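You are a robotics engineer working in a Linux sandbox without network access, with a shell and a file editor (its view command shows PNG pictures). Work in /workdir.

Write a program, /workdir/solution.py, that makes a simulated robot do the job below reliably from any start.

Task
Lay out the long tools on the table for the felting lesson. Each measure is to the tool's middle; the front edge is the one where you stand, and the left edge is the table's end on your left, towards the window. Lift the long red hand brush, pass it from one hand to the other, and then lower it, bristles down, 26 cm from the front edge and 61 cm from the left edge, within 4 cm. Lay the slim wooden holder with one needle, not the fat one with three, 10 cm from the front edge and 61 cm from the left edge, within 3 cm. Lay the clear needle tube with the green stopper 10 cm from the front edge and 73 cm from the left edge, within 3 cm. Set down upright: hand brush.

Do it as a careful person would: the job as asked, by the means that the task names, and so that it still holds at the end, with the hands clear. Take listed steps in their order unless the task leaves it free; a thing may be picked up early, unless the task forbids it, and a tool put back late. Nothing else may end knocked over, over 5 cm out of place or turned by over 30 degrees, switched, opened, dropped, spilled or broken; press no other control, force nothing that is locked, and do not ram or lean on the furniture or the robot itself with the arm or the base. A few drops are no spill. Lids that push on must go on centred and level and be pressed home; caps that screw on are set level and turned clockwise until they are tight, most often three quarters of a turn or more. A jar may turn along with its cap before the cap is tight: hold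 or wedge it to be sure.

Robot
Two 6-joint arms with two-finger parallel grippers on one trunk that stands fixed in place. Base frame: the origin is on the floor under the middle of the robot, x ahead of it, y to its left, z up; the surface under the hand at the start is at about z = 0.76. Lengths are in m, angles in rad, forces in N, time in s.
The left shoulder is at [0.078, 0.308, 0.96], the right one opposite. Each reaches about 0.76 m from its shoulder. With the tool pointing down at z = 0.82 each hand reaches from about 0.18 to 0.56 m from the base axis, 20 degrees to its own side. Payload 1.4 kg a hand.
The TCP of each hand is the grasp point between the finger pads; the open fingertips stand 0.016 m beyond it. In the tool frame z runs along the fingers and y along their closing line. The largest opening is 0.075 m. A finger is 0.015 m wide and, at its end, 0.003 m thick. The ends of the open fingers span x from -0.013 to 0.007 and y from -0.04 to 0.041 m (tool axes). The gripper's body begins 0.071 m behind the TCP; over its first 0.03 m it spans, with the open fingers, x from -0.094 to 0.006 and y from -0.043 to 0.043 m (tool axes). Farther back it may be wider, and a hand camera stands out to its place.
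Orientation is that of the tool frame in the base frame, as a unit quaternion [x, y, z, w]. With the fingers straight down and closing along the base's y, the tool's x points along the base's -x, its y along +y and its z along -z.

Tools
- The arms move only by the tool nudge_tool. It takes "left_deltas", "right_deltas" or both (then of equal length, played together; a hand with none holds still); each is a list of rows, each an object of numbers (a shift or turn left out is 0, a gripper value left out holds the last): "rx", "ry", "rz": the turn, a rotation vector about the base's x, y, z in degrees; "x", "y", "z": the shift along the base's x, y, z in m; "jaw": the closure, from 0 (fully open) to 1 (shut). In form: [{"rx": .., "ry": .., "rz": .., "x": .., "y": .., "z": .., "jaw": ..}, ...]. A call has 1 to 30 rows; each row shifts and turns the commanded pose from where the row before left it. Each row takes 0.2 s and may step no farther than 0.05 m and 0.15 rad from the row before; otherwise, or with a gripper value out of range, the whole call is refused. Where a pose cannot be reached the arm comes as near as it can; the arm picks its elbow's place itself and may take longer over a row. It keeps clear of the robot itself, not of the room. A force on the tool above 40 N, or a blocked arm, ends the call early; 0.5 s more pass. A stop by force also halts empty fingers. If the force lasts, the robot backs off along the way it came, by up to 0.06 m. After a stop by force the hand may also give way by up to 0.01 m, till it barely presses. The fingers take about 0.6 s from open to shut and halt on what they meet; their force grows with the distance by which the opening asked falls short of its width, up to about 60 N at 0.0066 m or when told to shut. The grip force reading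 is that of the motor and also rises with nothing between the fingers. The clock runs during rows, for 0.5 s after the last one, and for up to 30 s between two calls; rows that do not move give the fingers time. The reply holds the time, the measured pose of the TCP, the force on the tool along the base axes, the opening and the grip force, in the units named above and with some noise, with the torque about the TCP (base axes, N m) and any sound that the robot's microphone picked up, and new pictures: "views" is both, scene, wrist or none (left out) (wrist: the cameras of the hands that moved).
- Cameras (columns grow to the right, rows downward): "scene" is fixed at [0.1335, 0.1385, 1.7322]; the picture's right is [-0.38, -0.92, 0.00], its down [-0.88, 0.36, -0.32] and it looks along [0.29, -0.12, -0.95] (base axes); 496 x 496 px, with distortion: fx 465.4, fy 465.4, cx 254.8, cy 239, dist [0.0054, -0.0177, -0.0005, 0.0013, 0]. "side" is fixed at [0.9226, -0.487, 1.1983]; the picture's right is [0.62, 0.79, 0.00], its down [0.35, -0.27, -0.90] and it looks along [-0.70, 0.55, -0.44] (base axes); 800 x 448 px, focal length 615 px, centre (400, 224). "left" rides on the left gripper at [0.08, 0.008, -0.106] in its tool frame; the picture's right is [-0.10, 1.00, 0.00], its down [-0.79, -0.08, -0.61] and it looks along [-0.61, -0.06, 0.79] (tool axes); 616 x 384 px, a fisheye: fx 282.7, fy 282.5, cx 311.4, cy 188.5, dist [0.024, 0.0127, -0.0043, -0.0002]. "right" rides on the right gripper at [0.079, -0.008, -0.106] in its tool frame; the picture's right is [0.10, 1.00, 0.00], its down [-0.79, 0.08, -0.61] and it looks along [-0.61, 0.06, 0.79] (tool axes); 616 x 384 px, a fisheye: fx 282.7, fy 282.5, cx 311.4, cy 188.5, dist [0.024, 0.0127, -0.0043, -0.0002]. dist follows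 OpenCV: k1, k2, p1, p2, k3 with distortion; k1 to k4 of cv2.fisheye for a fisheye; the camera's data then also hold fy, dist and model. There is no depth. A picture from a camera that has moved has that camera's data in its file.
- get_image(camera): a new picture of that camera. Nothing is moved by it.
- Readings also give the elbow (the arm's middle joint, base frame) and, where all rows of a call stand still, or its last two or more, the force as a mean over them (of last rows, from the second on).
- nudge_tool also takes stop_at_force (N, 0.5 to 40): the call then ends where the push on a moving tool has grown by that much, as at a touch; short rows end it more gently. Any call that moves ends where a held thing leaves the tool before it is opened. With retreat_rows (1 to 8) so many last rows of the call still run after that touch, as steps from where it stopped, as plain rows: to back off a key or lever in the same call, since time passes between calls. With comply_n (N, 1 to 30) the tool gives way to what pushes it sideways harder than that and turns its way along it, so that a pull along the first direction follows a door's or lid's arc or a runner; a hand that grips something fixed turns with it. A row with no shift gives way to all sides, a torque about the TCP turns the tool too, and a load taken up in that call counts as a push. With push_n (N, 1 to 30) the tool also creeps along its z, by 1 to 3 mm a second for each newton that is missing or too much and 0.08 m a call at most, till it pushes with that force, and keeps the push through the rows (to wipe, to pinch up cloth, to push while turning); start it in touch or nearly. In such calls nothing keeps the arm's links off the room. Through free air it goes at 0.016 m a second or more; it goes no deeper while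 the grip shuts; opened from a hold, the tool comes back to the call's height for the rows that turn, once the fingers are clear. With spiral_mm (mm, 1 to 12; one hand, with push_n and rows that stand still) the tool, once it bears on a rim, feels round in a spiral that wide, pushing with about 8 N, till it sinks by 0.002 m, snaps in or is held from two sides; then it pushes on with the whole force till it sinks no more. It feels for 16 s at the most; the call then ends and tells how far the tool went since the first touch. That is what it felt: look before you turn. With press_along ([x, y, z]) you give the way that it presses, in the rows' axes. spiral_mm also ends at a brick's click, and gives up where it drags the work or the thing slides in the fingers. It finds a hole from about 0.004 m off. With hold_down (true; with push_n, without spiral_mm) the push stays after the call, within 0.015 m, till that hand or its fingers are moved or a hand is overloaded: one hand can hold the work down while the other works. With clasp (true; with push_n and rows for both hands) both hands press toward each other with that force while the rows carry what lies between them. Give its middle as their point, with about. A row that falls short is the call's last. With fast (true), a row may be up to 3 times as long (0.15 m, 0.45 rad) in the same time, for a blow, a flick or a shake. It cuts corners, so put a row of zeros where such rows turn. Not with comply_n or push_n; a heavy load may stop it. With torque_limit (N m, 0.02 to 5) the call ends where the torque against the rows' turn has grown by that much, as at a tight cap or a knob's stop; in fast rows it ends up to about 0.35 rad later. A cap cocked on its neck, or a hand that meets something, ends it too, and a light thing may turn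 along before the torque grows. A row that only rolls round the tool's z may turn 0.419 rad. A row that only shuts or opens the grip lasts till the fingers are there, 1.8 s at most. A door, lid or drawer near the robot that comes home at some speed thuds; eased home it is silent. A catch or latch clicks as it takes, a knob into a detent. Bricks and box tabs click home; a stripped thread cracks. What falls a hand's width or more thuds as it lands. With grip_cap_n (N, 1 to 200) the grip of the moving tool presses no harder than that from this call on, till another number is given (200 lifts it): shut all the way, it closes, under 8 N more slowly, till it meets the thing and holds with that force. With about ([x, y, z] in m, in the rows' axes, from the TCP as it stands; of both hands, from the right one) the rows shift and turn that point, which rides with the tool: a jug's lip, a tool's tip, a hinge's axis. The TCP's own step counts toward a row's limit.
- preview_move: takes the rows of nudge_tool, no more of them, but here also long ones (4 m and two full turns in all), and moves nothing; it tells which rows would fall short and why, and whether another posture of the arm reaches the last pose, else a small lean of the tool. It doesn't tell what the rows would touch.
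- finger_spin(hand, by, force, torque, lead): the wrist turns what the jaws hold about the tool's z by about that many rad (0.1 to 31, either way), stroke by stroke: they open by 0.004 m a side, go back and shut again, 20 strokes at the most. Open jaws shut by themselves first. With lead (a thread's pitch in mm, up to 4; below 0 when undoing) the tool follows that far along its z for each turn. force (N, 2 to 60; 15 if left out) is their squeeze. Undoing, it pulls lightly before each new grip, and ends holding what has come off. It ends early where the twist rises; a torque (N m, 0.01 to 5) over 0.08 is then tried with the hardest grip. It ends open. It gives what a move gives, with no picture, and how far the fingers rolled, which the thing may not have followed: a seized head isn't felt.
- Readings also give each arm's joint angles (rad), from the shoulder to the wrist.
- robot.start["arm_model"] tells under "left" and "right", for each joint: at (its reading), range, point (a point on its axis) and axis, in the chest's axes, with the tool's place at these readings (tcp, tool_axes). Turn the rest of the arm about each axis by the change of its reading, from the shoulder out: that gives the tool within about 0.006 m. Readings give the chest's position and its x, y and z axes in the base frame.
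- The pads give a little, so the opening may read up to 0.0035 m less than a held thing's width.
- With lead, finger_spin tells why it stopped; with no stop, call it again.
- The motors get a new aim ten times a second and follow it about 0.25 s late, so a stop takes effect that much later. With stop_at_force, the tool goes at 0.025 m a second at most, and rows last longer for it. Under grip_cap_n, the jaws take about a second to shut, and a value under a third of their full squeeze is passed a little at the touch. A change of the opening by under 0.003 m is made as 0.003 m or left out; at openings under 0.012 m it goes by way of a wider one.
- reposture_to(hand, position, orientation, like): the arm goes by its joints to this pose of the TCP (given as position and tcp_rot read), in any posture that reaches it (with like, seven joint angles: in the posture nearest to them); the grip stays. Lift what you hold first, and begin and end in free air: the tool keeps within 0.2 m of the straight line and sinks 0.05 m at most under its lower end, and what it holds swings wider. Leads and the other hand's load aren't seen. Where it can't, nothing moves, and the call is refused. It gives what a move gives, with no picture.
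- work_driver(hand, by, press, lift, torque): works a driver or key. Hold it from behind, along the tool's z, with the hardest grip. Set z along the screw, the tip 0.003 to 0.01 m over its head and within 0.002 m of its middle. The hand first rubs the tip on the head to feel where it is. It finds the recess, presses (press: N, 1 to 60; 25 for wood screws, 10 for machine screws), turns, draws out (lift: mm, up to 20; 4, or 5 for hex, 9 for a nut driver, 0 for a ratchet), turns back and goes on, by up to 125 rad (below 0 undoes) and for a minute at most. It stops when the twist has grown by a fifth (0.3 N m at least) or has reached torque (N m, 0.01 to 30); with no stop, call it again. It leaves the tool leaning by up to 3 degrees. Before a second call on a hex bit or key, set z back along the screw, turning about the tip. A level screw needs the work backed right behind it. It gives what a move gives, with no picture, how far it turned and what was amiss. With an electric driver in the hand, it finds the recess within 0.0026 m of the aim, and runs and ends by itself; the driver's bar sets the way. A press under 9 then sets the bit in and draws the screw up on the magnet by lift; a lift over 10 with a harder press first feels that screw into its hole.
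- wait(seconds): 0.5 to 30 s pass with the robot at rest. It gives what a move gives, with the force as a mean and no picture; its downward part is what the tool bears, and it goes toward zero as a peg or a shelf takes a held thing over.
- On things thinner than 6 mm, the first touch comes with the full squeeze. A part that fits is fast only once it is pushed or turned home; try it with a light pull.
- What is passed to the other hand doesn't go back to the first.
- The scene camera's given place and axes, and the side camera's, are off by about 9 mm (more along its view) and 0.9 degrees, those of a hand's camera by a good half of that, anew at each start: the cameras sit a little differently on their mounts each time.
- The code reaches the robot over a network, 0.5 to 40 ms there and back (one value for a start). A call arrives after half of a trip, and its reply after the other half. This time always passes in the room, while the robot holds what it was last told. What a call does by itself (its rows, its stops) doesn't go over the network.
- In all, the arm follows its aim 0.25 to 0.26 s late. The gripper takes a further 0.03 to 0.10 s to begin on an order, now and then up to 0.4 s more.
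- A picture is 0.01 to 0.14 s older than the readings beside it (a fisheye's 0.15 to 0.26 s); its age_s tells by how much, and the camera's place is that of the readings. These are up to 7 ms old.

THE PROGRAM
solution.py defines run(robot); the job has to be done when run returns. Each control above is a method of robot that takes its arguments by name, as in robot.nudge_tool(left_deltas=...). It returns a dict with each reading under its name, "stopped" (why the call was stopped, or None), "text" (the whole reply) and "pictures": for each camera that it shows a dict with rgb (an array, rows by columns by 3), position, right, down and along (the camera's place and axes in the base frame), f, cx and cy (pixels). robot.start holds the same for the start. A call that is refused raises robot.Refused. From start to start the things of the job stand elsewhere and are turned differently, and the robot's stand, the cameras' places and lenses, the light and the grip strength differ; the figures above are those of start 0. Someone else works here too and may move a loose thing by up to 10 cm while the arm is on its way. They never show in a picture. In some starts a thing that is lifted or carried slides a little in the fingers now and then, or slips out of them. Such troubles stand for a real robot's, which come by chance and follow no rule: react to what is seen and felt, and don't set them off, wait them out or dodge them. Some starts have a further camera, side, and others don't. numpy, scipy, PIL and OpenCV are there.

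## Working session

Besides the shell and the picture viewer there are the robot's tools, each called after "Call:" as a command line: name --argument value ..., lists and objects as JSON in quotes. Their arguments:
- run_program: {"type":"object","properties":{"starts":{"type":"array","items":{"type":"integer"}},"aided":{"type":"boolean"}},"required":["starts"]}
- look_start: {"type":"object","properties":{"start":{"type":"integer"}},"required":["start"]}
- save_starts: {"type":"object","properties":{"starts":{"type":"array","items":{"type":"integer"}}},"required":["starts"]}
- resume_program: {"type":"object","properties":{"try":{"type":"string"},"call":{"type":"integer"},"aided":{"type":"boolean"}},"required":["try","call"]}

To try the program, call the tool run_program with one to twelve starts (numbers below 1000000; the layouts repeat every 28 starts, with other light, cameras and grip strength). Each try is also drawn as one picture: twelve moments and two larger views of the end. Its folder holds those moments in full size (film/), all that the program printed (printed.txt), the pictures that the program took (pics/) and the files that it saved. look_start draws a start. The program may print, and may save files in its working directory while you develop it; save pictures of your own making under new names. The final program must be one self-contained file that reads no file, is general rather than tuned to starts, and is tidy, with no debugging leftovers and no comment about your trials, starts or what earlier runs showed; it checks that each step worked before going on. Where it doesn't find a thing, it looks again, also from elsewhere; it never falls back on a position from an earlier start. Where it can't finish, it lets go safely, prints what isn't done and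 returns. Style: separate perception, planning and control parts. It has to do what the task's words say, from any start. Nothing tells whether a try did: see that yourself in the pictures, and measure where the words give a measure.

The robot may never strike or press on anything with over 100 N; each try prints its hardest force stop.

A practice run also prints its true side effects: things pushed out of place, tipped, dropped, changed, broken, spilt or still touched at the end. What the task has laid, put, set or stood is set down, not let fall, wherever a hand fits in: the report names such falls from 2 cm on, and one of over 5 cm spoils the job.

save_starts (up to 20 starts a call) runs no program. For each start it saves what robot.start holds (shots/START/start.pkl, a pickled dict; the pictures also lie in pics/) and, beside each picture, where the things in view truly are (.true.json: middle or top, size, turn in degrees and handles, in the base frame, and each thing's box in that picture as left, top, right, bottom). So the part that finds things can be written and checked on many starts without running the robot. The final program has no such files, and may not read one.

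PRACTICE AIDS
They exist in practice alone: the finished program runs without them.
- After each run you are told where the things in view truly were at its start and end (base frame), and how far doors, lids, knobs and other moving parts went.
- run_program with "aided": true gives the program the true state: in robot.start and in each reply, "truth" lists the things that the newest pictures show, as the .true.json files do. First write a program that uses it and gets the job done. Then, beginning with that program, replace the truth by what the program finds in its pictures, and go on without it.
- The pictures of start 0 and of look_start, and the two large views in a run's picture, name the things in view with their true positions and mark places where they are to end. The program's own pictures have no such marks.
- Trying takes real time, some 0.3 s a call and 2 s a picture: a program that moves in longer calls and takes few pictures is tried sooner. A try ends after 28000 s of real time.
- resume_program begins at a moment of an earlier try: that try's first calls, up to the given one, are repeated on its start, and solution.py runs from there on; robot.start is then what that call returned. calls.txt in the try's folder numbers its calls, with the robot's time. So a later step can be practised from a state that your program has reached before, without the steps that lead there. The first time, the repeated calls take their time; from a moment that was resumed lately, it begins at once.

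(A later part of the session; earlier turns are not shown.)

Call:
run_program --starts '[1,4,5,6,7,8,9,10,13,14,16,18]' --aided true

```text
start 1: the program ran to its end; ended at 221 s after 118 calls; force stops 0; side effects: none; picture: runs/013_start1/film.png
truly, at the start (base frame, m): hand brush middle [0.452, 0.022, 0.799], turned 91.0 degrees; craft table top [0.78, -0.15, 0.76], turned -90.0 degrees; slim wooden needle holder middle [0.38, -0.26, 0.766], turned 0.0 degrees; spare needle tube middle [0.476, -0.251, 0.769], turned -90.0 degrees; needle peg middle [0.379, -0.304, 0.766], turned 0.0 degrees; needle tube stopper middle [0.43, -0.251, 0.769], turned -90.0 degrees; spare felting needle middle [0.478, -0.249, 0.764], turned -90.0 degrees; spare felting needle middle [0.478, -0.251, 0.765], turned -89.0 degrees; kitchen scale tare button middle [0.614, 0.435, 0.779], slid to -0.0 (shut 0.0, open 0.002); lilac wool tuft middle [0.617, 0.35, 0.771]; tool drawer middle [0.499, 0.27, 0.664], slid to 0.0 (shut 0.0, open 0.3); punch cap middle [0.639, -0.277, 0.775], turned -85.0 degrees
truly, at the end (base frame, m): hand brush middle [0.553, -0.001, 0.799], turned 80.0 degrees; craft table top [0.78, -0.15, 0.76], turned -90.0 degrees; slim wooden needle holder middle [0.381, -0.002, 0.766], turned 90.0 degrees; spare needle tube middle [0.392, -0.121, 0.769], turned -90.0 degrees; needle tube stopper middle [0.345, -0.121, 0.769], turned -90.0 degrees; spare felting needle middle [0.394, -0.121, 0.765], turned -89.0 degrees; spare felting needle middle [0.394, -0.119, 0.764], turned -90.0 degrees; kitchen scale tare button middle [0.614, 0.435, 0.779], slid to -0.0 (shut 0.0, open 0.002); lilac wool tuft middle [0.617, 0.35, 0.771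]; notions drawer middle [0.499, -0.57, 0.664], slid to 0.0 (shut 0.0, open 0.3); punch cap middle [0.639, -0.277, 0.775], turned -85.0 degrees
truly, parts that move: kitchen scale tare button slides from 0 (shut) to 2 (open) mm: -0 at the start, -0 to -0 on the way, -0 at the end; tool drawer slides from 0 (shut) to 300 (open) mm: 0 at the start, 0 to 0 on the way, 0 at the end; notions drawer slides from 0 (shut) to 300 (open) mm: 0 at the start, 0 to 0 on the way, 0 at the end; clear needle guard slides from 0 (shut) to 22 (open) mm: -0 at the start, -0 to -0 on the way, -0 at the end; guard lock collar turns from 0 (shut) to 60 (open) degrees: -0 at the start, -0 to -0 on the way, -0 at the end
Done: all three tools were seen in their places.
calls 118 sim 219.7 real 439

start 4: the program ran to its end; ended at 226 s after 123 calls; force stops 0; side effects: none; picture: runs/013_start4/film.png
truly, at the start (base frame, m): hand brush middle [0.46, 0.14, 0.799], turned 71.0 degrees; craft table top [0.83, -0.1, 0.76], turned -90.0 degrees; slim wooden needle holder middle [0.43, -0.21, 0.766], turned 0.0 degrees; spare needle tube middle [0.526, -0.201, 0.769], turned -90.0 degrees; needle tube stopper middle [0.48, -0.201, 0.769], turned -90.0 degrees; punch cap middle [0.689, -0.227, 0.775], turned -85.0 degrees
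truly, at the end (base frame, m): hand brush middle [0.598, 0.054, 0.799], turned 111.0 degrees; craft table top [0.83, -0.1, 0.76], turned -90.0 degrees; slim wooden needle holder middle [0.427, 0.054, 0.766], turned 91.0 degrees; spare needle tube middle [0.444, -0.067, 0.769], turned -89.0 degrees; needle tube stopper middle [0.397, -0.067, 0.769], turned -89.0 degrees
truly, parts that move: kitchen scale tare button slides from 0 (shut) to 2 (open) mm: -0 at the start, -0 to -0 on the way, -0 at the end; clear needle guard slides from 0 (shut) to 22 (open) mm: -0 at the start, -0 to -0 on the way, -0 at the end; guard lock collar turns from 0 (shut) to 60 (open) degrees: -0 at the start, -0 to -0 on the way, -0 at the end; tool drawer slides from 0 (shut) to 300 (open) mm: 0 at the start, 0 to 0 on the way, 0 at the end
Done: all three tools were seen in their places.
calls 123 sim 223.7 real 440

start 5: the program ran to its end; ended at 225 s after 130 calls; force stops 0; side effects: none; picture: runs/013_start5/film.png
truly, at the start (base frame, m): hand brush middle [0.383, -0.053, 0.799], turned 46.0 degrees; craft table top [0.78, -0.15, 0.76], turned -90.0 degrees; slim wooden needle holder middle [0.38, -0.26, 0.766], turned 0.0 degrees; spare needle tube middle [0.476, -0.251, 0.769], turned -90.0 degrees; needle peg middle [0.379, -0.304, 0.766], turned 0.0 degrees; short felting needle middle [0.38, -0.325, 0.766], turned 0.0 degrees; needle tube stopper middle [0.43, -0.251, 0.769], turned -90.0 degrees; spare felting needle middle [0.478, -0.249, 0.764], turned -90.0 degrees; spare felting needle middle [0.478, -0.251, 0.765], turned -89.0 degrees; punch cap middle [0.639, -0.277, 0.775], turned -85.0 degrees; wooden holder handle middle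 [0.663, -0.249, 0.773], turned -90.0 degrees; clear needle guard middle [0.668, -0.095, 0.786], slid to -0.0 (shut 0.0, open 0.022); guard lock collar middle [0.676, -0.105, 0.786], turned to -0.0 degrees (shut 0.0, open 60.0); wooden three-needle holder middle [0.695, -0.249, 0.773], turned -90.0 degrees; seven-needle felting punch middle [0.694, -0.131, 0.786], turned 36.0 degrees
truly, at the end (base frame, m): hand brush middle [0.552, 0.001, 0.799], turned 100.0 degrees; craft table top [0.78, -0.15, 0.76], turned -90.0 degrees; slim wooden needle holder middle [0.379, 0.0, 0.766], turned 91.0 degrees; spare needle tube middle [0.393, -0.122, 0.769], turned -90.0 degrees; needle tube stopper middle [0.346, -0.122, 0.769], turned -90.0 degrees; spare felting needle middle [0.394, -0.123, 0.765], turned -90.0 degrees; spare felting needle middle [0.394, -0.12, 0.764], turned -90.0 degrees; kitchen scale tare button middle [0.614, 0.435, 0.779], slid to -0.0 (shut 0.0, open 0.002); lilac wool tuft middle [0.617, 0.35, 0.771]; notions drawer middle [0.499, -0.57, 0.664], slid to 0.0 (shut 0.0, open 0.3); punch cap middle [0.639, -0.277, 0.775], turned -85.0 degrees
truly, parts that move: clear needle guard slides from 0 (shut) to 22 (open) mm: -0 at the start, -0 to -0 on the way, -0 at the end; guard lock collar turns from 0 (shut) to 60 (open) degrees: -0 at the start, -0 to -0 on the way, -0 at the end; kitchen scale tare button slides from 0 (shut) to 2 (open) mm: -0 at the start, -0 to -0 on the way, -0 at the end; notions drawer slides from 0 (shut) to 300 (open) mm: 0 at the start, 0 to 0 on the way, 0 at the end; tool drawer slides from 0 (shut) to 300 (open) mm: 0 at the start, 0 to 0 on the way, 0 at the end
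Done: all three tools were seen in their places.
calls 130 sim 223.6 real 426

start 6: the program ran to its end; ended at 235 s after 145 calls; force stops 0; side effects: none; picture: runs/013_start6/film.png
truly, at the start (base frame, m): hand brush middle [0.467, 0.044, 0.799], turned 34.0 degrees; craft table top [0.78, -0.1, 0.76], turned -90.0 degrees; slim wooden needle holder middle [0.38, -0.21, 0.766], turned 0.0 degrees; spare needle tube middle [0.476, -0.201, 0.769], turned -90.0 degrees; needle peg middle [0.379, -0.254, 0.766], turned 0.0 degrees; needle tube stopper middle [0.43, -0.201, 0.769], turned -90.0 degrees; spare felting needle middle [0.478, -0.199, 0.764], turned -90.0 degrees; spare felting needle middle [0.478, -0.201, 0.765], turned -89.0 degrees; punch cap middle [0.639, -0.227, 0.775], turned -85.0 degrees; wooden holder handle middle [0.663, -0.199, 0.773], turned -90.0 degrees
truly, at the end (base frame, m): hand brush middle [0.547, 0.053, 0.799], turned 91.0 degrees; craft table top [0.78, -0.1, 0.76], turned -90.0 degrees; slim wooden needle holder middle [0.38, 0.051, 0.766], turned 90.0 degrees; spare needle tube middle [0.396, -0.067, 0.769], turned -90.0 degrees; kitchen scale tare button middle [0.614, 0.485, 0.779], slid to -0.0 (shut 0.0, open 0.002); needle tube stopper middle [0.349, -0.067, 0.769], turned -90.0 degrees; lilac wool tuft middle [0.617, 0.4, 0.771]; spare felting needle middle [0.397, -0.067, 0.765], turned -89.0 degrees; notions drawer middle [0.499, -0.52, 0.664], slid to 0.0 (shut 0.0, open 0.3); spare felting needle middle [0.397, -0.064, 0.764], turned -89.0 degrees; tool drawer middle [0.499, 0.32, 0.664], slid to 0.0 (shut 0.0, open 0.3)
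truly, parts that move: kitchen scale tare button slides from 0 (shut) to 2 (open) mm: -0 at the start, -0 to -0 on the way, -0 at the end; notions drawer slides from 0 (shut) to 300 (open) mm: 0 at the start, 0 to 0 on the way, 0 at the end; tool drawer slides from 0 (shut) to 300 (open) mm: 0 at the start, 0 to 0 on the way, 0 at the end; clear needle guard slides from 0 (shut) to 22 (open) mm: -0 at the start, -0 to -0 on the way, -0 at the end; guard lock collar turns from 0 (shut) to 60 (open) degrees: -0 at the start, -0 to -0 on the way, -0 at the end
Done: all three tools were seen in their places.
calls 145 sim 233.6 real 469

start 7: the program ran to its end; ended at 232 s after 135 calls; force stops 0; side effects: none; picture: runs/013_start7/film.png
truly, at the start (base frame, m): hand brush middle [0.405, 0.274, 0.799], turned -36.0 degrees; craft table top [0.73, -0.1, 0.76], turned -90.0 degrees; slim wooden needle holder middle [0.33, -0.21, 0.766], turned 0.0 degrees; spare needle tube middle [0.426, -0.201, 0.769], turned -90.0 degrees; needle tube stopper middle [0.38, -0.201, 0.769], turned -90.0 degrees; needle peg middle [0.329, -0.254, 0.766], turned 0.0 degrees; spare felting needle middle [0.428, -0.199, 0.764], turned -90.0 degrees; spare felting needle middle [0.428, -0.201, 0.765], turned -89.0 degrees; short felting needle middle [0.33, -0.275, 0.766], turned 0.0 degrees; punch cap middle [0.589, -0.227, 0.775], turned -85.0 degrees; clear needle guard middle [0.618, -0.045, 0.786], slid to -0.0 (shut 0.0, open 0.022); wooden holder handle middle [0.613, -0.199, 0.773], turned -90.0 degrees; guard lock collar middle [0.626, -0.055, 0.786], turned to -0.0 degrees (shut 0.0, open 60.0); seven-needle felting punch middle [0.644, -0.081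, 0.786], turned 36.0 degrees; wooden three-needle holder middle [0.645, -0.199, 0.773], turned -90.0 degrees; holder needle middle [0.68, -0.198, 0.778], turned -90.0 degrees
truly, at the end (base frame, m): hand brush middle [0.504, 0.051, 0.799], turned -101.0 degrees; craft table top [0.73, -0.1, 0.76], turned -90.0 degrees; slim wooden needle holder middle [0.33, 0.053, 0.766], turned 90.0 degrees; spare needle tube middle [0.346, -0.068, 0.769], turned -90.0 degrees; kitchen scale tare button middle [0.564, 0.485, 0.779], slid to -0.0 (shut 0.0, open 0.002); lilac wool tuft middle [0.567, 0.4, 0.771]; needle tube stopper middle [0.299, -0.068, 0.769], turned -90.0 degrees; spare felting needle middle [0.347, -0.068, 0.765], turned -90.0 degrees; spare felting needle middle [0.347, -0.066, 0.764], turned -90.0 degrees; white foam block middle [0.627, -0.353, 0.77]; punch cap middle [0.589, -0.227, 0.775], turned -85.0 degrees; yellow wool tuft middle [0.621, 0.33, 0.769]
truly, parts that move: clear needle guard slides from 0 (shut) to 22 (open) mm: -0 at the start, -0 to -0 on the way, -0 at the end; guard lock collar turns from 0 (shut) to 60 (open) degrees: -0 at the start, -0 to -0 on the way, -0 at the end; kitchen scale tare button slides from 0 (shut) to 2 (open) mm: -0 at the start, -0 to -0 on the way, -0 at the end
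Done: all three tools were seen in their places.
calls 135 sim 230.6 real 448

start 8: the program ran to its end; ended at 227 s after 121 calls; force stops 0; side effects: none; picture: runs/013_start8/film.png
truly, at the start (base frame, m): hand brush middle [0.463, 0.186, 0.799], turned 117.0 degrees; craft table top [0.78, -0.1, 0.76], turned -90.0 degrees; slim wooden needle holder middle [0.38, -0.21, 0.766], turned 0.0 degrees; spare needle tube middle [0.476, -0.201, 0.769], turned -90.0 degrees; needle peg middle [0.379, -0.254, 0.766], turned 0.0 degrees; needle tube stopper middle [0.43, -0.201, 0.769], turned -90.0 degrees; spare felting needle middle [0.478, -0.201, 0.765], turned -89.0 degrees; spare felting needle middle [0.478, -0.199, 0.764], turned -90.0 degrees; punch cap middle [0.639, -0.227, 0.775], turned -85.0 degrees; wooden holder handle middle [0.663, -0.199, 0.773], turned -90.0 degrees; wooden three-needle holder middle [0.695, -0.199, 0.773], turned -90.0 degrees; clear needle guard middle [0.668, -0.045, 0.786], slid to -0.0 (shut 0.0, open 0.022); guard lock collar middle [0.676, -0.055, 0.786], turned to -0.0 degrees (shut 0.0, open 60.0); kitchen scale tare button middle [0.614, 0.485, 0.779], slid to -0.0 (shut 0.0, open 0.002); seven-needle felting punch middle [0.694, -0.081, 0.786], turned 36.0 degrees; white foam block middle [0.677, -0.353, 0.77]
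truly, at the end (base frame, m): hand brush middle [0.549, 0.051, 0.799], turned 70.0 degrees; slim wooden needle holder middle [0.38, 0.05, 0.766], turned 90.0 degrees; spare needle tube middle [0.393, -0.071, 0.769], turned -90.0 degrees; kitchen scale tare button middle [0.614, 0.485, 0.779], slid to -0.0 (shut 0.0, open 0.002); needle tube stopper middle [0.346, -0.07, 0.769], turned -90.0 degrees; lilac wool tuft middle [0.617, 0.4, 0.771]; spare felting needle middle [0.394, -0.071, 0.765], turned -90.0 degrees; notions drawer middle [0.499, -0.52, 0.664], slid to 0.0 (shut 0.0, open 0.3); spare felting needle middle [0.394, -0.069, 0.764], turned -90.0 degrees; tool drawer middle [0.499, 0.32, 0.664], slid to 0.0 (shut 0.0, open 0.3)
truly, parts that move: clear needle guard slides from 0 (shut) to 22 (open) mm: -0 at the start, -0 to -0 on the way, -0 at the end; guard lock collar turns from 0 (shut) to 60 (open) degrees: -0 at the start, -0 to -0 on the way, -0 at the end; kitchen scale tare button slides from 0 (shut) to 2 (open) mm: -0 at the start, -0 to -0 on the way, -0 at the end; notions drawer slides from 0 (shut) to 300 (open) mm: 0 at the start, 0 to 0 on the way, 0 at the end; tool drawer slides from 0 (shut) to 300 (open) mm: 0 at the start, 0 to 0 on the way, 0 at the end
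Done: all three tools were seen in their places.
calls 121 sim 225.1 real 425

start 9: the program ran to its end; ended at 234 s after 123 calls; force stops 0; side effects: none; picture: runs/013_start9/film.png
truly, at the start (base frame, m): hand brush middle [0.518, 0.098, 0.799], turned 69.0 degrees; craft table top [0.78, -0.15, 0.76], turned -90.0 degrees; slim wooden needle holder middle [0.38, -0.26, 0.766], turned 0.0 degrees; spare needle tube middle [0.476, -0.251, 0.769], turned -90.0 degrees; needle tube stopper middle [0.43, -0.251, 0.769], turned -90.0 degrees; needle peg middle [0.379, -0.304, 0.766], turned 0.0 degrees; short felting needle middle [0.38, -0.325, 0.766], turned 0.0 degrees; spare felting needle middle [0.478, -0.249, 0.764], turned -90.0 degrees; spare felting needle middle [0.478, -0.251, 0.765], turned -89.0 degrees; punch cap middle [0.639, -0.277, 0.775], turned -85.0 degrees; wooden holder handle middle [0.663, -0.249, 0.773], turned -90.0 degrees; clear needle guard middle [0.668, -0.095, 0.786], slid to -0.0 (shut 0.0, open 0.022); guard lock collar middle [0.676, -0.105, 0.786], turned to -0.0 degrees (shut 0.0, open 60.0); kitchen scale tare button middle [0.614, 0.435, 0.779], slid to -0.0 (shut 0.0, open 0.002); seven-needle felting punch middle [0.694, -0.131, 0.786], turned 36.0 degrees; wooden three-needle holder middle [0.695, -0.249, 0.773], turned -90.0 degrees
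truly, at the end (base frame, m): hand brush middle [0.548, 0.001, 0.799], turned 100.0 degrees; craft table top [0.78, -0.15, 0.76], turned -90.0 degrees; slim wooden needle holder middle [0.379, 0.0, 0.766], turned 90.0 degrees; spare needle tube middle [0.394, -0.12, 0.769], turned -91.0 degrees; needle tube stopper middle [0.347, -0.12, 0.769], turned -91.0 degrees; spare felting needle middle [0.395, -0.121, 0.765], turned -91.0 degrees; spare felting needle middle [0.395, -0.119, 0.764], turned -91.0 degrees; kitchen scale tare button middle [0.614, 0.435, 0.779], slid to -0.0 (shut 0.0, open 0.002); lilac wool tuft middle [0.617, 0.35, 0.771]; notions drawer middle [0.499, -0.57, 0.664], slid to 0.0 (shut 0.0, open 0.3); punch cap middle [0.639, -0.277, 0.775], turned -85.0 degrees; tool drawer middle [0.499, 0.27, 0.664], slid to 0.0 (shut 0.0, open 0.3)
truly, parts that move: clear needle guard slides from 0 (shut) to 22 (open) mm: -0 at the start, -0 to -0 on the way, -0 at the end; guard lock collar turns from 0 (shut) to 60 (open) degrees: -0 at the start, -0 to -0 on the way, -0 at the end; kitchen scale tare button slides from 0 (shut) to 2 (open) mm: -0 at the start, -0 to -0 on the way, -0 at the end; tool drawer slides from 0 (shut) to 300 (open) mm: 0 at the start, 0 to 0 on the way, 0 at the end; notions drawer slides from 0 (shut) to 300 (open) mm: 0 at the start, 0 to 0 on the way, 0 at the end
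Trying again: the slim needle holder has moved.
Done: all three tools were seen in their places.
calls 123 sim 232.1 real 418

start 10: the program ran to its end; ended at 226 s after 131 calls; force stops 0; side effects: none; picture: runs/013_start10/film.png
truly, at the start (base frame, m): hand brush middle [0.392, 0.079, 0.799], turned 3.0 degrees; craft table top [0.78, -0.05, 0.76], turned -90.0 degrees; slim wooden needle holder middle [0.38, -0.16, 0.766], turned 0.0 degrees; spare needle tube middle [0.476, -0.15, 0.769], turned -90.0 degrees; needle peg middle [0.379, -0.204, 0.766], turned 0.0 degrees; needle tube stopper middle [0.43, -0.151, 0.769], turned -90.0 degrees; short felting needle middle [0.38, -0.225, 0.766], turned 0.0 degrees; spare felting needle middle [0.478, -0.149, 0.764], turned -90.0 degrees; spare felting needle middle [0.478, -0.151, 0.765], turned -89.0 degrees; punch cap middle [0.639, -0.176, 0.775], turned -85.0 degrees; wooden holder handle middle [0.663, -0.149, 0.773], turned -90.0 degrees; lilac wool tuft middle [0.617, 0.45, 0.771]; clear needle guard middle [0.668, 0.005, 0.786], slid to -0.0 (shut 0.0, open 0.022); tool drawer middle [0.499, 0.37, 0.664], slid to 0.0 (shut 0.0, open 0.3); kitchen scale tare button middle [0.614, 0.535, 0.779], slid to -0.0 (shut 0.0, open 0.002); guard lock collar middle [0.676, -0.005, 0.786], turned to -0.0 degrees (shut 0.0, open 60.0)
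truly, at the end (base frame, m): hand brush middle [0.551, 0.104, 0.799], turned 90.0 degrees; craft table top [0.78, -0.05, 0.76], turned -90.0 degrees; slim wooden needle holder middle [0.384, 0.101, 0.766], turned 91.0 degrees; spare needle tube middle [0.395, -0.018, 0.769], turned -90.0 degrees; notions drawer middle [0.499, -0.47, 0.664], slid to 0.0 (shut 0.0, open 0.3); lilac wool tuft middle [0.617, 0.45, 0.771]; kitchen scale tare button middle [0.614, 0.535, 0.779], slid to -0.0 (shut 0.0, open 0.002); tool drawer middle [0.499, 0.37, 0.664], slid to 0.0 (shut 0.0, open 0.3); needle tube stopper middle [0.348, -0.018, 0.769], turned -90.0 degrees; spare felting needle middle [0.397, -0.017, 0.765], turned -88.0 degrees
truly, parts that move: clear needle guard slides from 0 (shut) to 22 (open) mm: -0 at the start, -0 to -0 on the way, -0 at the end; tool drawer slides from 0 (shut) to 300 (open) mm: 0 at the start, 0 to 0 on the way, 0 at the end; kitchen scale tare button slides from 0 (shut) to 2 (open) mm: -0 at the start, -0 to -0 on the way, -0 at the end; guard lock collar turns from 0 (shut) to 60 (open) degrees: -0 at the start, -0 to -0 on the way, -0 at the end; notions drawer slides from 0 (shut) to 300 (open) mm: 0 at the start, 0 to 0 on the way, 0 at the end
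Done: all three tools were seen in their places.
calls 131 sim 224.2 real 446

start 13: the program ran to its end; ended at 212 s after 112 calls; force stops 0; side effects: none; picture: runs/013_start13/film.png
truly, at the start (base frame, m): hand brush middle [0.459, 0.141, 0.799], turned 64.0 degrees; craft table top [0.78, -0.1, 0.76], turned -90.0 degrees; slim wooden needle holder middle [0.38, -0.21, 0.766], turned 0.0 degrees; spare needle tube middle [0.476, -0.201, 0.769], turned -90.0 degrees; needle peg middle [0.379, -0.254, 0.766], turned 0.0 degrees; needle tube stopper middle [0.43, -0.201, 0.769], turned -90.0 degrees; short felting needle middle [0.38, -0.275, 0.766], turned 0.0 degrees; spare felting needle middle [0.478, -0.199, 0.764], turned -90.0 degrees; spare felting needle middle [0.478, -0.201, 0.765], turned -89.0 degrees; kitchen scale tare button middle [0.614, 0.485, 0.779], slid to -0.0 (shut 0.0, open 0.002); lilac wool tuft middle [0.617, 0.4, 0.771]; punch cap middle [0.639, -0.227, 0.775], turned -85.0 degrees; tool drawer middle [0.499, 0.32, 0.664], slid to 0.0 (shut 0.0, open 0.3); wooden holder handle middle [0.663, -0.199, 0.773], turned -90.0 degrees; clear needle guard middle [0.668, -0.045, 0.786], slid to -0.0 (shut 0.0, open 0.022); guard lock collar middle [0.676, -0.055, 0.786], turned to -0.0 degrees (shut 0.0, open 60.0)
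truly, at the end (base frame, m): hand brush middle [0.547, 0.051, 0.799], turned 100.0 degrees; craft table top [0.78, -0.1, 0.76], turned -90.0 degrees; slim wooden needle holder middle [0.377, 0.05, 0.766], turned 90.0 degrees; spare needle tube middle [0.394, -0.07, 0.769], turned -90.0 degrees; kitchen scale tare button middle [0.614, 0.485, 0.779], slid to -0.0 (shut 0.0, open 0.002); needle tube stopper middle [0.347, -0.07, 0.769], turned -90.0 degrees; lilac wool tuft middle [0.617, 0.4, 0.771]; notions drawer middle [0.499, -0.52, 0.664], slid to 0.0 (shut 0.0, open 0.3); spare felting needle middle [0.395, -0.069, 0.765], turned -89.0 degrees; spare felting needle middle [0.395, -0.066, 0.765], turned -89.0 degrees; tool drawer middle [0.499, 0.32, 0.664], slid to 0.0 (shut 0.0, open 0.3)
truly, parts that move: kitchen scale tare button slides from 0 (shut) to 2 (open) mm: -0 at the start, -0 to -0 on the way, -0 at the end; tool drawer slides from 0 (shut) to 300 (open) mm: 0 at the start, 0 to 0 on the way, 0 at the end; clear needle guard slides from 0 (shut) to 22 (open) mm: -0 at the start, -0 to -0 on the way, -0 at the end; guard lock collar turns from 0 (shut) to 60 (open) degrees: -0 at the start, -0 to -0 on the way, -0 at the end; notions drawer slides from 0 (shut) to 300 (open) mm: 0 at the start, 0 to 0 on the way, 0 at the end
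Done: all three tools were seen in their places.
calls 112 sim 210.4 real 416

start 14: the program ran to its end; ended at 240 s after 133 calls; force stops 0; side effects: none; picture: runs/013_start14/film.png
truly, at the start (base frame, m): hand brush middle [0.473, 0.381, 0.799], turned -68.0 degrees; craft table top [0.78, -0.05, 0.76], turned -90.0 degrees; slim wooden needle holder middle [0.38, -0.16, 0.766], turned 0.0 degrees; spare needle tube middle [0.476, -0.151, 0.769], turned -90.0 degrees; needle peg middle [0.379, -0.204, 0.766], turned 0.0 degrees; short felting needle middle [0.38, -0.225, 0.766], turned 0.0 degrees; needle tube stopper middle [0.43, -0.151, 0.769], turned -90.0 degrees; spare felting needle middle [0.478, -0.149, 0.764], turned -90.0 degrees; spare felting needle middle [0.478, -0.151, 0.765], turned -89.0 degrees; kitchen scale tare button middle [0.614, 0.535, 0.779], slid to -0.0 (shut 0.0, open 0.002); lilac wool tuft middle [0.617, 0.45, 0.771]; tool drawer middle [0.499, 0.37, 0.664], slid to 0.0 (shut 0.0, open 0.3); kitchen scale middle [0.7, 0.59, 0.769], turned -90.0 degrees; yellow wool tuft middle [0.671, 0.38, 0.769]
truly, at the end (base frame, m): hand brush middle [0.553, 0.097, 0.799], turned -100.0 degrees; craft table top [0.78, -0.05, 0.76], turned -90.0 degrees; slim wooden needle holder middle [0.385, 0.099, 0.766], turned 90.0 degrees; spare needle tube middle [0.395, -0.021, 0.769], turned -91.0 degrees; notions drawer middle [0.499, -0.47, 0.664], slid to 0.0 (shut 0.0, open 0.3); kitchen scale tare button middle [0.614, 0.535, 0.779], slid to -0.0 (shut 0.0, open 0.002); lilac wool tuft middle [0.617, 0.45, 0.771]; tool drawer middle [0.499, 0.37, 0.664], slid to 0.0 (shut 0.0, open 0.3); needle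 tube stopper middle [0.348, -0.021, 0.769], turned -91.0 degrees
truly, parts that move: kitchen scale tare button slides from 0 (shut) to 2 (open) mm: -0 at the start, -0 to -0 on the way, -0 at the end; tool drawer slides from 0 (shut) to 300 (open) mm: 0 at the start, 0 to 0 on the way, 0 at the end; notions drawer slides from 0 (shut) to 300 (open) mm: 0 at the start, 0 to 0 on the way, 0 at the end; clear needle guard slides from 0 (shut) to 22 (open) mm: -0 at the start, -0 to -0 on the way, -0 at the end; guard lock collar turns from 0 (shut) to 60 (open) degrees: -0 at the start, -0 to -0 on the way, -0 at the end
Done: all three tools were seen in their places.
calls 133 sim 238.1 real 429

start 16: the program ran to its end; ended at 226 s after 127 calls; force stops 0; side effects: none; picture: runs/013_start16/film.png
truly, at the start (base frame, m): hand brush middle [0.437, 0.12, 0.799], turned -95.0 degrees; craft table top [0.78, -0.1, 0.76], turned -90.0 degrees; slim wooden needle holder middle [0.38, -0.21, 0.766], turned 0.0 degrees; spare needle tube middle [0.476, -0.201, 0.769], turned -90.0 degrees; needle peg middle [0.379, -0.254, 0.766], turned 0.0 degrees; needle tube stopper middle [0.43, -0.201, 0.769], turned -90.0 degrees; spare felting needle middle [0.478, -0.201, 0.765], turned -89.0 degrees; spare felting needle middle [0.478, -0.199, 0.764], turned -90.0 degrees; kitchen scale tare button middle [0.614, 0.485, 0.779], slid to -0.0 (shut 0.0, open 0.002); lilac wool tuft middle [0.617, 0.4, 0.771]; punch cap middle [0.639, -0.227, 0.775], turned -85.0 degrees; wooden holder handle middle [0.663, -0.199, 0.773], turned -90.0 degrees; kitchen scale middle [0.7, 0.54, 0.769], turned -90.0 degrees; yellow wool tuft middle [0.671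, 0.33, 0.769]; wooden three-needle holder middle [0.695, -0.199, 0.773], turned -90.0 degrees; clear needle guard middle [0.668, -0.045, 0.786], slid to -0.0 (shut 0.0, open 0.022)
truly, at the end (base frame, m): hand brush middle [0.55, 0.046, 0.799], turned -80.0 degrees; craft table top [0.78, -0.1, 0.76], turned -90.0 degrees; slim wooden needle holder middle [0.377, 0.047, 0.766], turned 90.0 degrees; spare needle tube middle [0.397, -0.07, 0.769], turned -89.0 degrees; kitchen scale tare button middle [0.614, 0.485, 0.779], slid to -0.0 (shut 0.0, open 0.002); needle tube stopper middle [0.351, -0.071, 0.769], turned -89.0 degrees; lilac wool tuft middle [0.617, 0.4, 0.771]; notions drawer middle [0.499, -0.52, 0.664], slid to 0.0 (shut 0.0, open 0.3); spare felting needle middle [0.399, -0.069, 0.764], turned -89.0 degrees; tool drawer middle [0.499, 0.32, 0.664], slid to 0.0 (shut 0.0, open 0.3)
truly, parts that move: kitchen scale tare button slides from 0 (shut) to 2 (open) mm: -0 at the start, -0 to -0 on the way, -0 at the end; clear needle guard slides from 0 (shut) to 22 (open) mm: -0 at the start, -0 to -0 on the way, -0 at the end; notions drawer slides from 0 (shut) to 300 (open) mm: 0 at the start, 0 to 0 on the way, 0 at the end; tool drawer slides from 0 (shut) to 300 (open) mm: 0 at the start, 0 to 0 on the way, 0 at the end; guard lock collar turns from 0 (shut) to 60 (open) degrees: -0 at the start, -0 to -0 on the way, -0 at the end
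Trying again: a move was cut short: out of reach.
Done: all three tools were seen in their places.
calls 127 sim 224.0 real 434

start 18: the program ran to its end; ended at 226 s after 125 calls; force stops 0; side effects: none; picture: runs/013_start18/film.png
truly, at the start (base frame, m): hand brush middle [0.501, 0.101, 0.799], turned -155.0 degrees; craft table top [0.83, -0.1, 0.76], turned -90.0 degrees; slim wooden needle holder middle [0.43, -0.21, 0.766], turned 0.0 degrees; spare needle tube middle [0.526, -0.201, 0.769], turned -90.0 degrees; needle peg middle [0.429, -0.254, 0.766], turned 0.0 degrees; short felting needle middle [0.43, -0.275, 0.766], turned 0.0 degrees; needle tube stopper middle [0.48, -0.201, 0.769], turned -90.0 degrees; spare felting needle middle [0.528, -0.199, 0.764], turned -90.0 degrees; spare felting needle middle [0.528, -0.201, 0.765], turned -89.0 degrees
truly, at the end (base frame, m): hand brush middle [0.6, 0.054, 0.799], turned -80.0 degrees; craft table top [0.83, -0.1, 0.76], turned -90.0 degrees; slim wooden needle holder middle [0.428, 0.055, 0.766], turned 90.0 degrees; spare needle tube middle [0.444, -0.065, 0.769], turned -90.0 degrees; needle tube stopper middle [0.397, -0.065, 0.769], turned -90.0 degrees; spare felting needle middle [0.445, -0.066, 0.765], turned -89.0 degrees; spare felting needle middle [0.445, -0.063, 0.764], turned -89.0 degrees; kitchen scale tare button middle [0.664, 0.485, 0.779], slid to -0.0 (shut 0.0, open 0.002); tool drawer middle [0.549, 0.32, 0.664], slid to 0.0 (shut 0.0, open 0.3); notions drawer middle [0.549, -0.52, 0.664], slid to 0.0 (shut 0.0, open 0.3)
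truly, parts that move: kitchen scale tare button slides from 0 (shut) to 2 (open) mm: -0 at the start, -0 to -0 on the way, -0 at the end; clear needle guard slides from 0 (shut) to 22 (open) mm: -0 at the start, -0 to -0 on the way, -0 at the end; tool drawer slides from 0 (shut) to 300 (open) mm: 0 at the start, 0 to 0 on the way, 0 at the end; guard lock collar turns from 0 (shut) to 60 (open) degrees: -0 at the start, -0 to -0 on the way, -0 at the end; notions drawer slides from 0 (shut) to 300 (open) mm: 0 at the start, 0 to 0 on the way, 0 at the end
Done: all three tools were seen in their places.
calls 125 sim 224.6 real 432
```

```bash
cd /workdir; ls; ls dev dev/src runs; wc -l dev/src/*
```

```text
dev
pics
runs
shots
solution.py
start0
dev:
__pycache__
brief.py
build.py
built.py
carve.npy
common.py
ed.py
err11.pkl
err15.pkl
err22.pkl
err24.pkl
err3.pkl
err6.pkl
faults.py
lib.py
m1.png
m2.png
m3.png
mont.py
reg.pkl
reg2.pkl
showlog.py
src
src_bak1
summ.py
t1.py
t10.py
t11.py
t12.py
t13.py
t14.py
t15.py
t16.py
t17.py
t18.py
t19.py
t2.py
t20.py
t3.py
t4.py
t5.py
t6.py
t7.py
t8.py
t9.py
wrap.py

dev/src:
a_head.py
b_view.py
c_map.py
d_tips.py
e_tools.py
f_eyes.py
k_plan.py
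m_ctrl.py
p_kin.py
q_rig.py
s_job.py

runs:
003_start0
004_start11
004_start15
004_start22
004_start24
004_start3
004_start6
005_start3
006_start0
007_start15
007_start17
007_start2
007_start3
008_start15
009_start15
010_start15
011_start15
012_start11
012_start12
012_start15
012_start2
013_start1
013_start10
013_start13
013_start14
013_start16
013_start18
013_start4
013_start5
013_start6
013_start7
013_start8
013_start9
  114 dev/src/a_head.py
  219 dev/src/b_view.py
  156 dev/src/c_map.py
   42 dev/src/d_tips.py
  228 dev/src/e_tools.py
   73 dev/src/f_eyes.py
  221 dev/src/k_plan.py
    9 dev/src/m_ctrl.py
   68 dev/src/p_kin.py
  159 dev/src/q_rig.py
  229 dev/src/s_job.py
 1518 total
```

```bash
cd /workdir; cat dev/src/s_job.py
```

```text
# ======================================================================================
# The job
# ======================================================================================

ATTEMPTS = 9
AIMED_MISS, ACCEPTED_MISS = 0.35, 0.7  # shares of a tool's tolerance


class Job:
    """The steps of the task, each followed by a check and begun again if it went wrong."""

    def __init__(self, robot):
        self.rig = Rig(robot)
        self.eyes = Eyes(self.rig)
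        self.planner = None
        self.giver = None  # the hand that first lifted the brush
        self.taker = None  # the hand that it was passed to; no other takes it after that
        self.undone = list(TOOLS)

    def do(self):
        self.survey()
        for _ in range(3):
            for tool in list(self.undone):
                self.see_to(tool)
                self.undone.remove(tool)
            self.inspect()
            if not self.undone:
                return
        raise Failure("the tools do not stay in their places")

    def survey(self):
        """Maps the table, measures its edges and finds the tools."""
        for count, stand in enumerate(STANDS, 1):
            self.take_stand(stand)
            self.eyes.collect()
            if count >= 3 and self.eyes.make_map():
                break
        else:
            raise Failure("the table's edges are not to be seen")
        self.planner = Planner(self.eyes.corner, self.eyes.places)
        self.locate(TOOLS)

    def inspect(self):
        """Looks at all tools with the hands clear, and notes those that are not in place."""
        self.take_stand(STANDS[0])
        self.locate(TOOLS)
        self.undone = [tool for tool in TOOLS if not self.is_laid(tool, ACCEPTED_MISS)]

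    def is_laid(self, tool, miss):
        ready = tool is not BRUSH or (self.taker is not None and is_upright(self.eyes.places[BRUSH]))
        return ready and self.planner.miss(tool) < miss

    def see_to(self, tool):
        """Moves a tool till it is seen to be in its place."""
        moves = 0
        for attempt in range(ATTEMPTS):
            try:
                if attempt > 0:
                    self.locate([tool])
                if self.is_laid(tool, AIMED_MISS if moves < 2 else ACCEPTED_MISS):
                    return
                self.move_brush() if tool is BRUSH else self.move(tool, self.rig.arms)
                moves += 1
            except Setback as setback:
                print(f"Trying again: {setback}.")
                self.let_go()
                if any(arm.load for arm in self.rig.arms):
                    break
        raise Failure(f"the {tool.name} could not be laid")

    def locate(self, tools):
        """Looks for tools from where the hands are, and then from one stand after another."""
        for stand in (None, *STANDS):
            if stand is not None:
                self.take_stand(stand)
            views = self.eyes.look(self.rig.arms, scene=True)
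            tools = [tool for tool in tools if not self.eyes.find(tool, views)]
            if not tools:
                return
        raise Failure(f"the {tools[0].name} is not to be seen")

    def move_brush(self):
        """Lifts, passes and lowers the brush; after a mishap, first stands it up within reach."""
        if self.taker is not None:
            return self.move(BRUSH, [self.taker])
        givers = self.rig.arms if self.giver is None else [self.giver]
        pairs = [(giver, self.rig.other(giver)) for giver in givers]
        plan = self.planner.plan_handover(pairs) if is_upright(self.eyes.places[BRUSH]) else None
        if plan is None:
            return self.move(BRUSH, givers)
        self.pick_up(plan.giver, BRUSH, plan.giver_grip)
        self.hand_over(plan)
        self.set_down(plan.taker)

    def move(self, tool, arms):
        arm, grip = self.planner.plan_move(arms, tool, self.rests_for(tool))
        self.pick_up(arm, tool, grip)
        self.set_down(arm)

    def rests_for(self, tool):
        if tool is not BRUSH:
            return self.planner.rests_at_spot(tool)
        interim = self.planner.interim_rests()
        return interim if self.taker is None else self.planner.rests_at_spot(tool) + interim

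    def pick_up(self, arm, tool, grip):
        """Comes down on a tool in stages, looking at each, and shuts the fingers on it."""
        self.park(self.rig.other(arm))
        for stand_off in STAND_OFFS:
            self.aim(arm, tool, grip, stand_off)
        place = self.eyes.places[tool]
        self.rig.open(arm, opening_for(tool, grip))
        if self.rig.lower(arm, place @ grip, patience=2) > 0.008:
            raise Setback(f"the fingers do not get down beside the {tool.name}")
        taken = grip.copy()
        off = (inverse(place) @ arm.pose())[:3, 3] - grip[:3, 3]
        taken[:3, 3] += off - (off @ grip[:3, 1]) * grip[:3, 1]
        self.rig.shut(arm, tool, taken)
        if tool is BRUSH and self.giver is None:
            self.giver = arm

    def aim(self, arm, tool, grip, stand_off):
        """Brings a hand in line with a grip, by what its own camera shows."""
        for _ in range(3):
            before = self.eyes.places[tool]
            self.rig.move({arm: transit(arm, within_reach(arm, backed(before @ grip, stand_off)))})
            if not self.eyes.find(tool, self.eyes.look([arm])):
                del self.eyes.places[tool]
                raise Setback(f"the {tool.name} is not where it was seen")
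            distance, angle = gap(before, self.eyes.places[tool])
            if distance > 0.03 or angle > 20.0:
                raise Setback(f"the {tool.name} has moved")
            if distance < 0.012 and angle < 6.0:
                return

    def hand_over(self, plan):
        """Lifts the brush to where the hands meet, and opens the first once the second holds it."""
        giver, taker = plan.giver, plan.taker
        meeting = plan.meeting @ giver.grip
        self.rig.move({giver: [raised(giver, giver.pose(), meeting[2, 3]), meeting]})
        for stand_off in STAND_OFFS:
            goal = backed(giver.load_pose() @ plan.taker_grip, stand_off)
            self.rig.move({taker: [within_reach(taker, goal)]})
            self.check_grip(giver, self.rig.arms)
        self.rig.settle(taker, giver.load_pose() @ plan.taker_grip)
        try:
            self.rig.shut(taker, BRUSH, plan.taker_grip)
        finally:
            if taker.load is not None:
                self.taker, giver.load = taker, None
        self.rig.open(giver)
        self.back_off(giver)
        self.check_grip(taker, self.rig.arms)
        self.park(giver)

    def check_grip(self, arm, lookers):
        """Measures anew how the brush sits in a hand."""
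        grip = self.eyes.grip_on_brush(arm, self.eyes.look(lookers, scene=True))
        if grip is not None:
            arm.grip = grip

    def set_down(self, arm):
        """Carries what a hand holds to its rest, lowers it onto the table and lets go of it."""
        tool = arm.load
        rest = self.planner.plan_rest(arm, self.rests_for(tool))
        goal = rest @ arm.grip
        height = goal[2, 3] + self.planner.plan_lift(arm, rest)
        above = raised(arm, goal, goal[2, 3] + (0.055 if tool is BRUSH else LOW_LIFT))
        self.rig.move({arm: [raised(arm, arm.pose(), height), raised(arm, goal, height), above]})
        if tool is BRUSH:
            self.check_grip(arm, self.rig.arms)
            self.rig.lower(arm, shifted(rest @ arm.grip, -0.003 * UP), patience=2)
        else:
            self.eyes.look([arm])
            self.rig.lower(arm, shifted(goal, 0.0015 * UP), patience=1)
        self.eyes.places[tool] = rest
        self.leave(arm)

    def set_down_here(self, arm):
        """Lowers what a hand holds straight down, as it is, and lets go of it."""
        tool = arm.load
        points = [*apply(arm.load_pose(), lattice(*tool.box)), *apply(arm.pose(), hand_parts(arm.width))]
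        self.rig.lower(arm, shifted(arm.pose(), (TABLE_Z - np.min(points, 0)[2]) * UP), patience=2)
        self.eyes.places[tool] = arm.load_pose()
        self.leave(arm)

    def leave(self, arm):
        self.rig.release(arm, opening_for(arm.load, arm.grip))
        self.back_off(arm)
        self.rig.open(arm)

    def back_off(self, arm):
        near, far = (backed(arm.pose(), distance) for distance in sorted(STAND_OFFS))
        self.rig.move({arm: [near, within_reach(arm, far)]})

    def take_stand(self, stand):
        self.rig.move({arm: transit(arm, goal) for arm, goal in zip(self.rig.arms, stand)})

    def park(self, arm):
        goal = STANDS[0][self.rig.arms.index(arm)]
        if gap(arm.pose(), goal)[0] > 0.03:
            self.rig.move({arm: transit(arm, goal)})

    def let_go(self):
        """Takes the empty hands away; sets down what is still held, and takes that hand away too."""
        for arm in sorted(self.rig.arms, key=lambda arm: arm.load is not None):
            for set_down in (self.set_down, self.set_down, self.set_down_here, self.set_down_here):
                try:
                    if arm.load is not None:
                        set_down(arm)
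                    if arm.pose()[2, 3] < TRANSIT_Z + 0.04:
                        self.rig.open(arm, min(arm.width + 0.01, FULLY_OPEN))
                        self.back_off(arm)
                    self.rig.open(arm)
                    self.park(arm)
                    break
                except Setback as setback:
                    print(f"While clearing the {arm.hand} hand: {setback}.")


def run(robot):
    job = Job(robot)
    try:
        job.do()
        print("Done: all three tools were seen in their places.")
    except Failure as failure:
        print(f"Stopping: {failure}. Not done: {', '.join(tool.name for tool in job.undone)}.")
        job.let_go()
```

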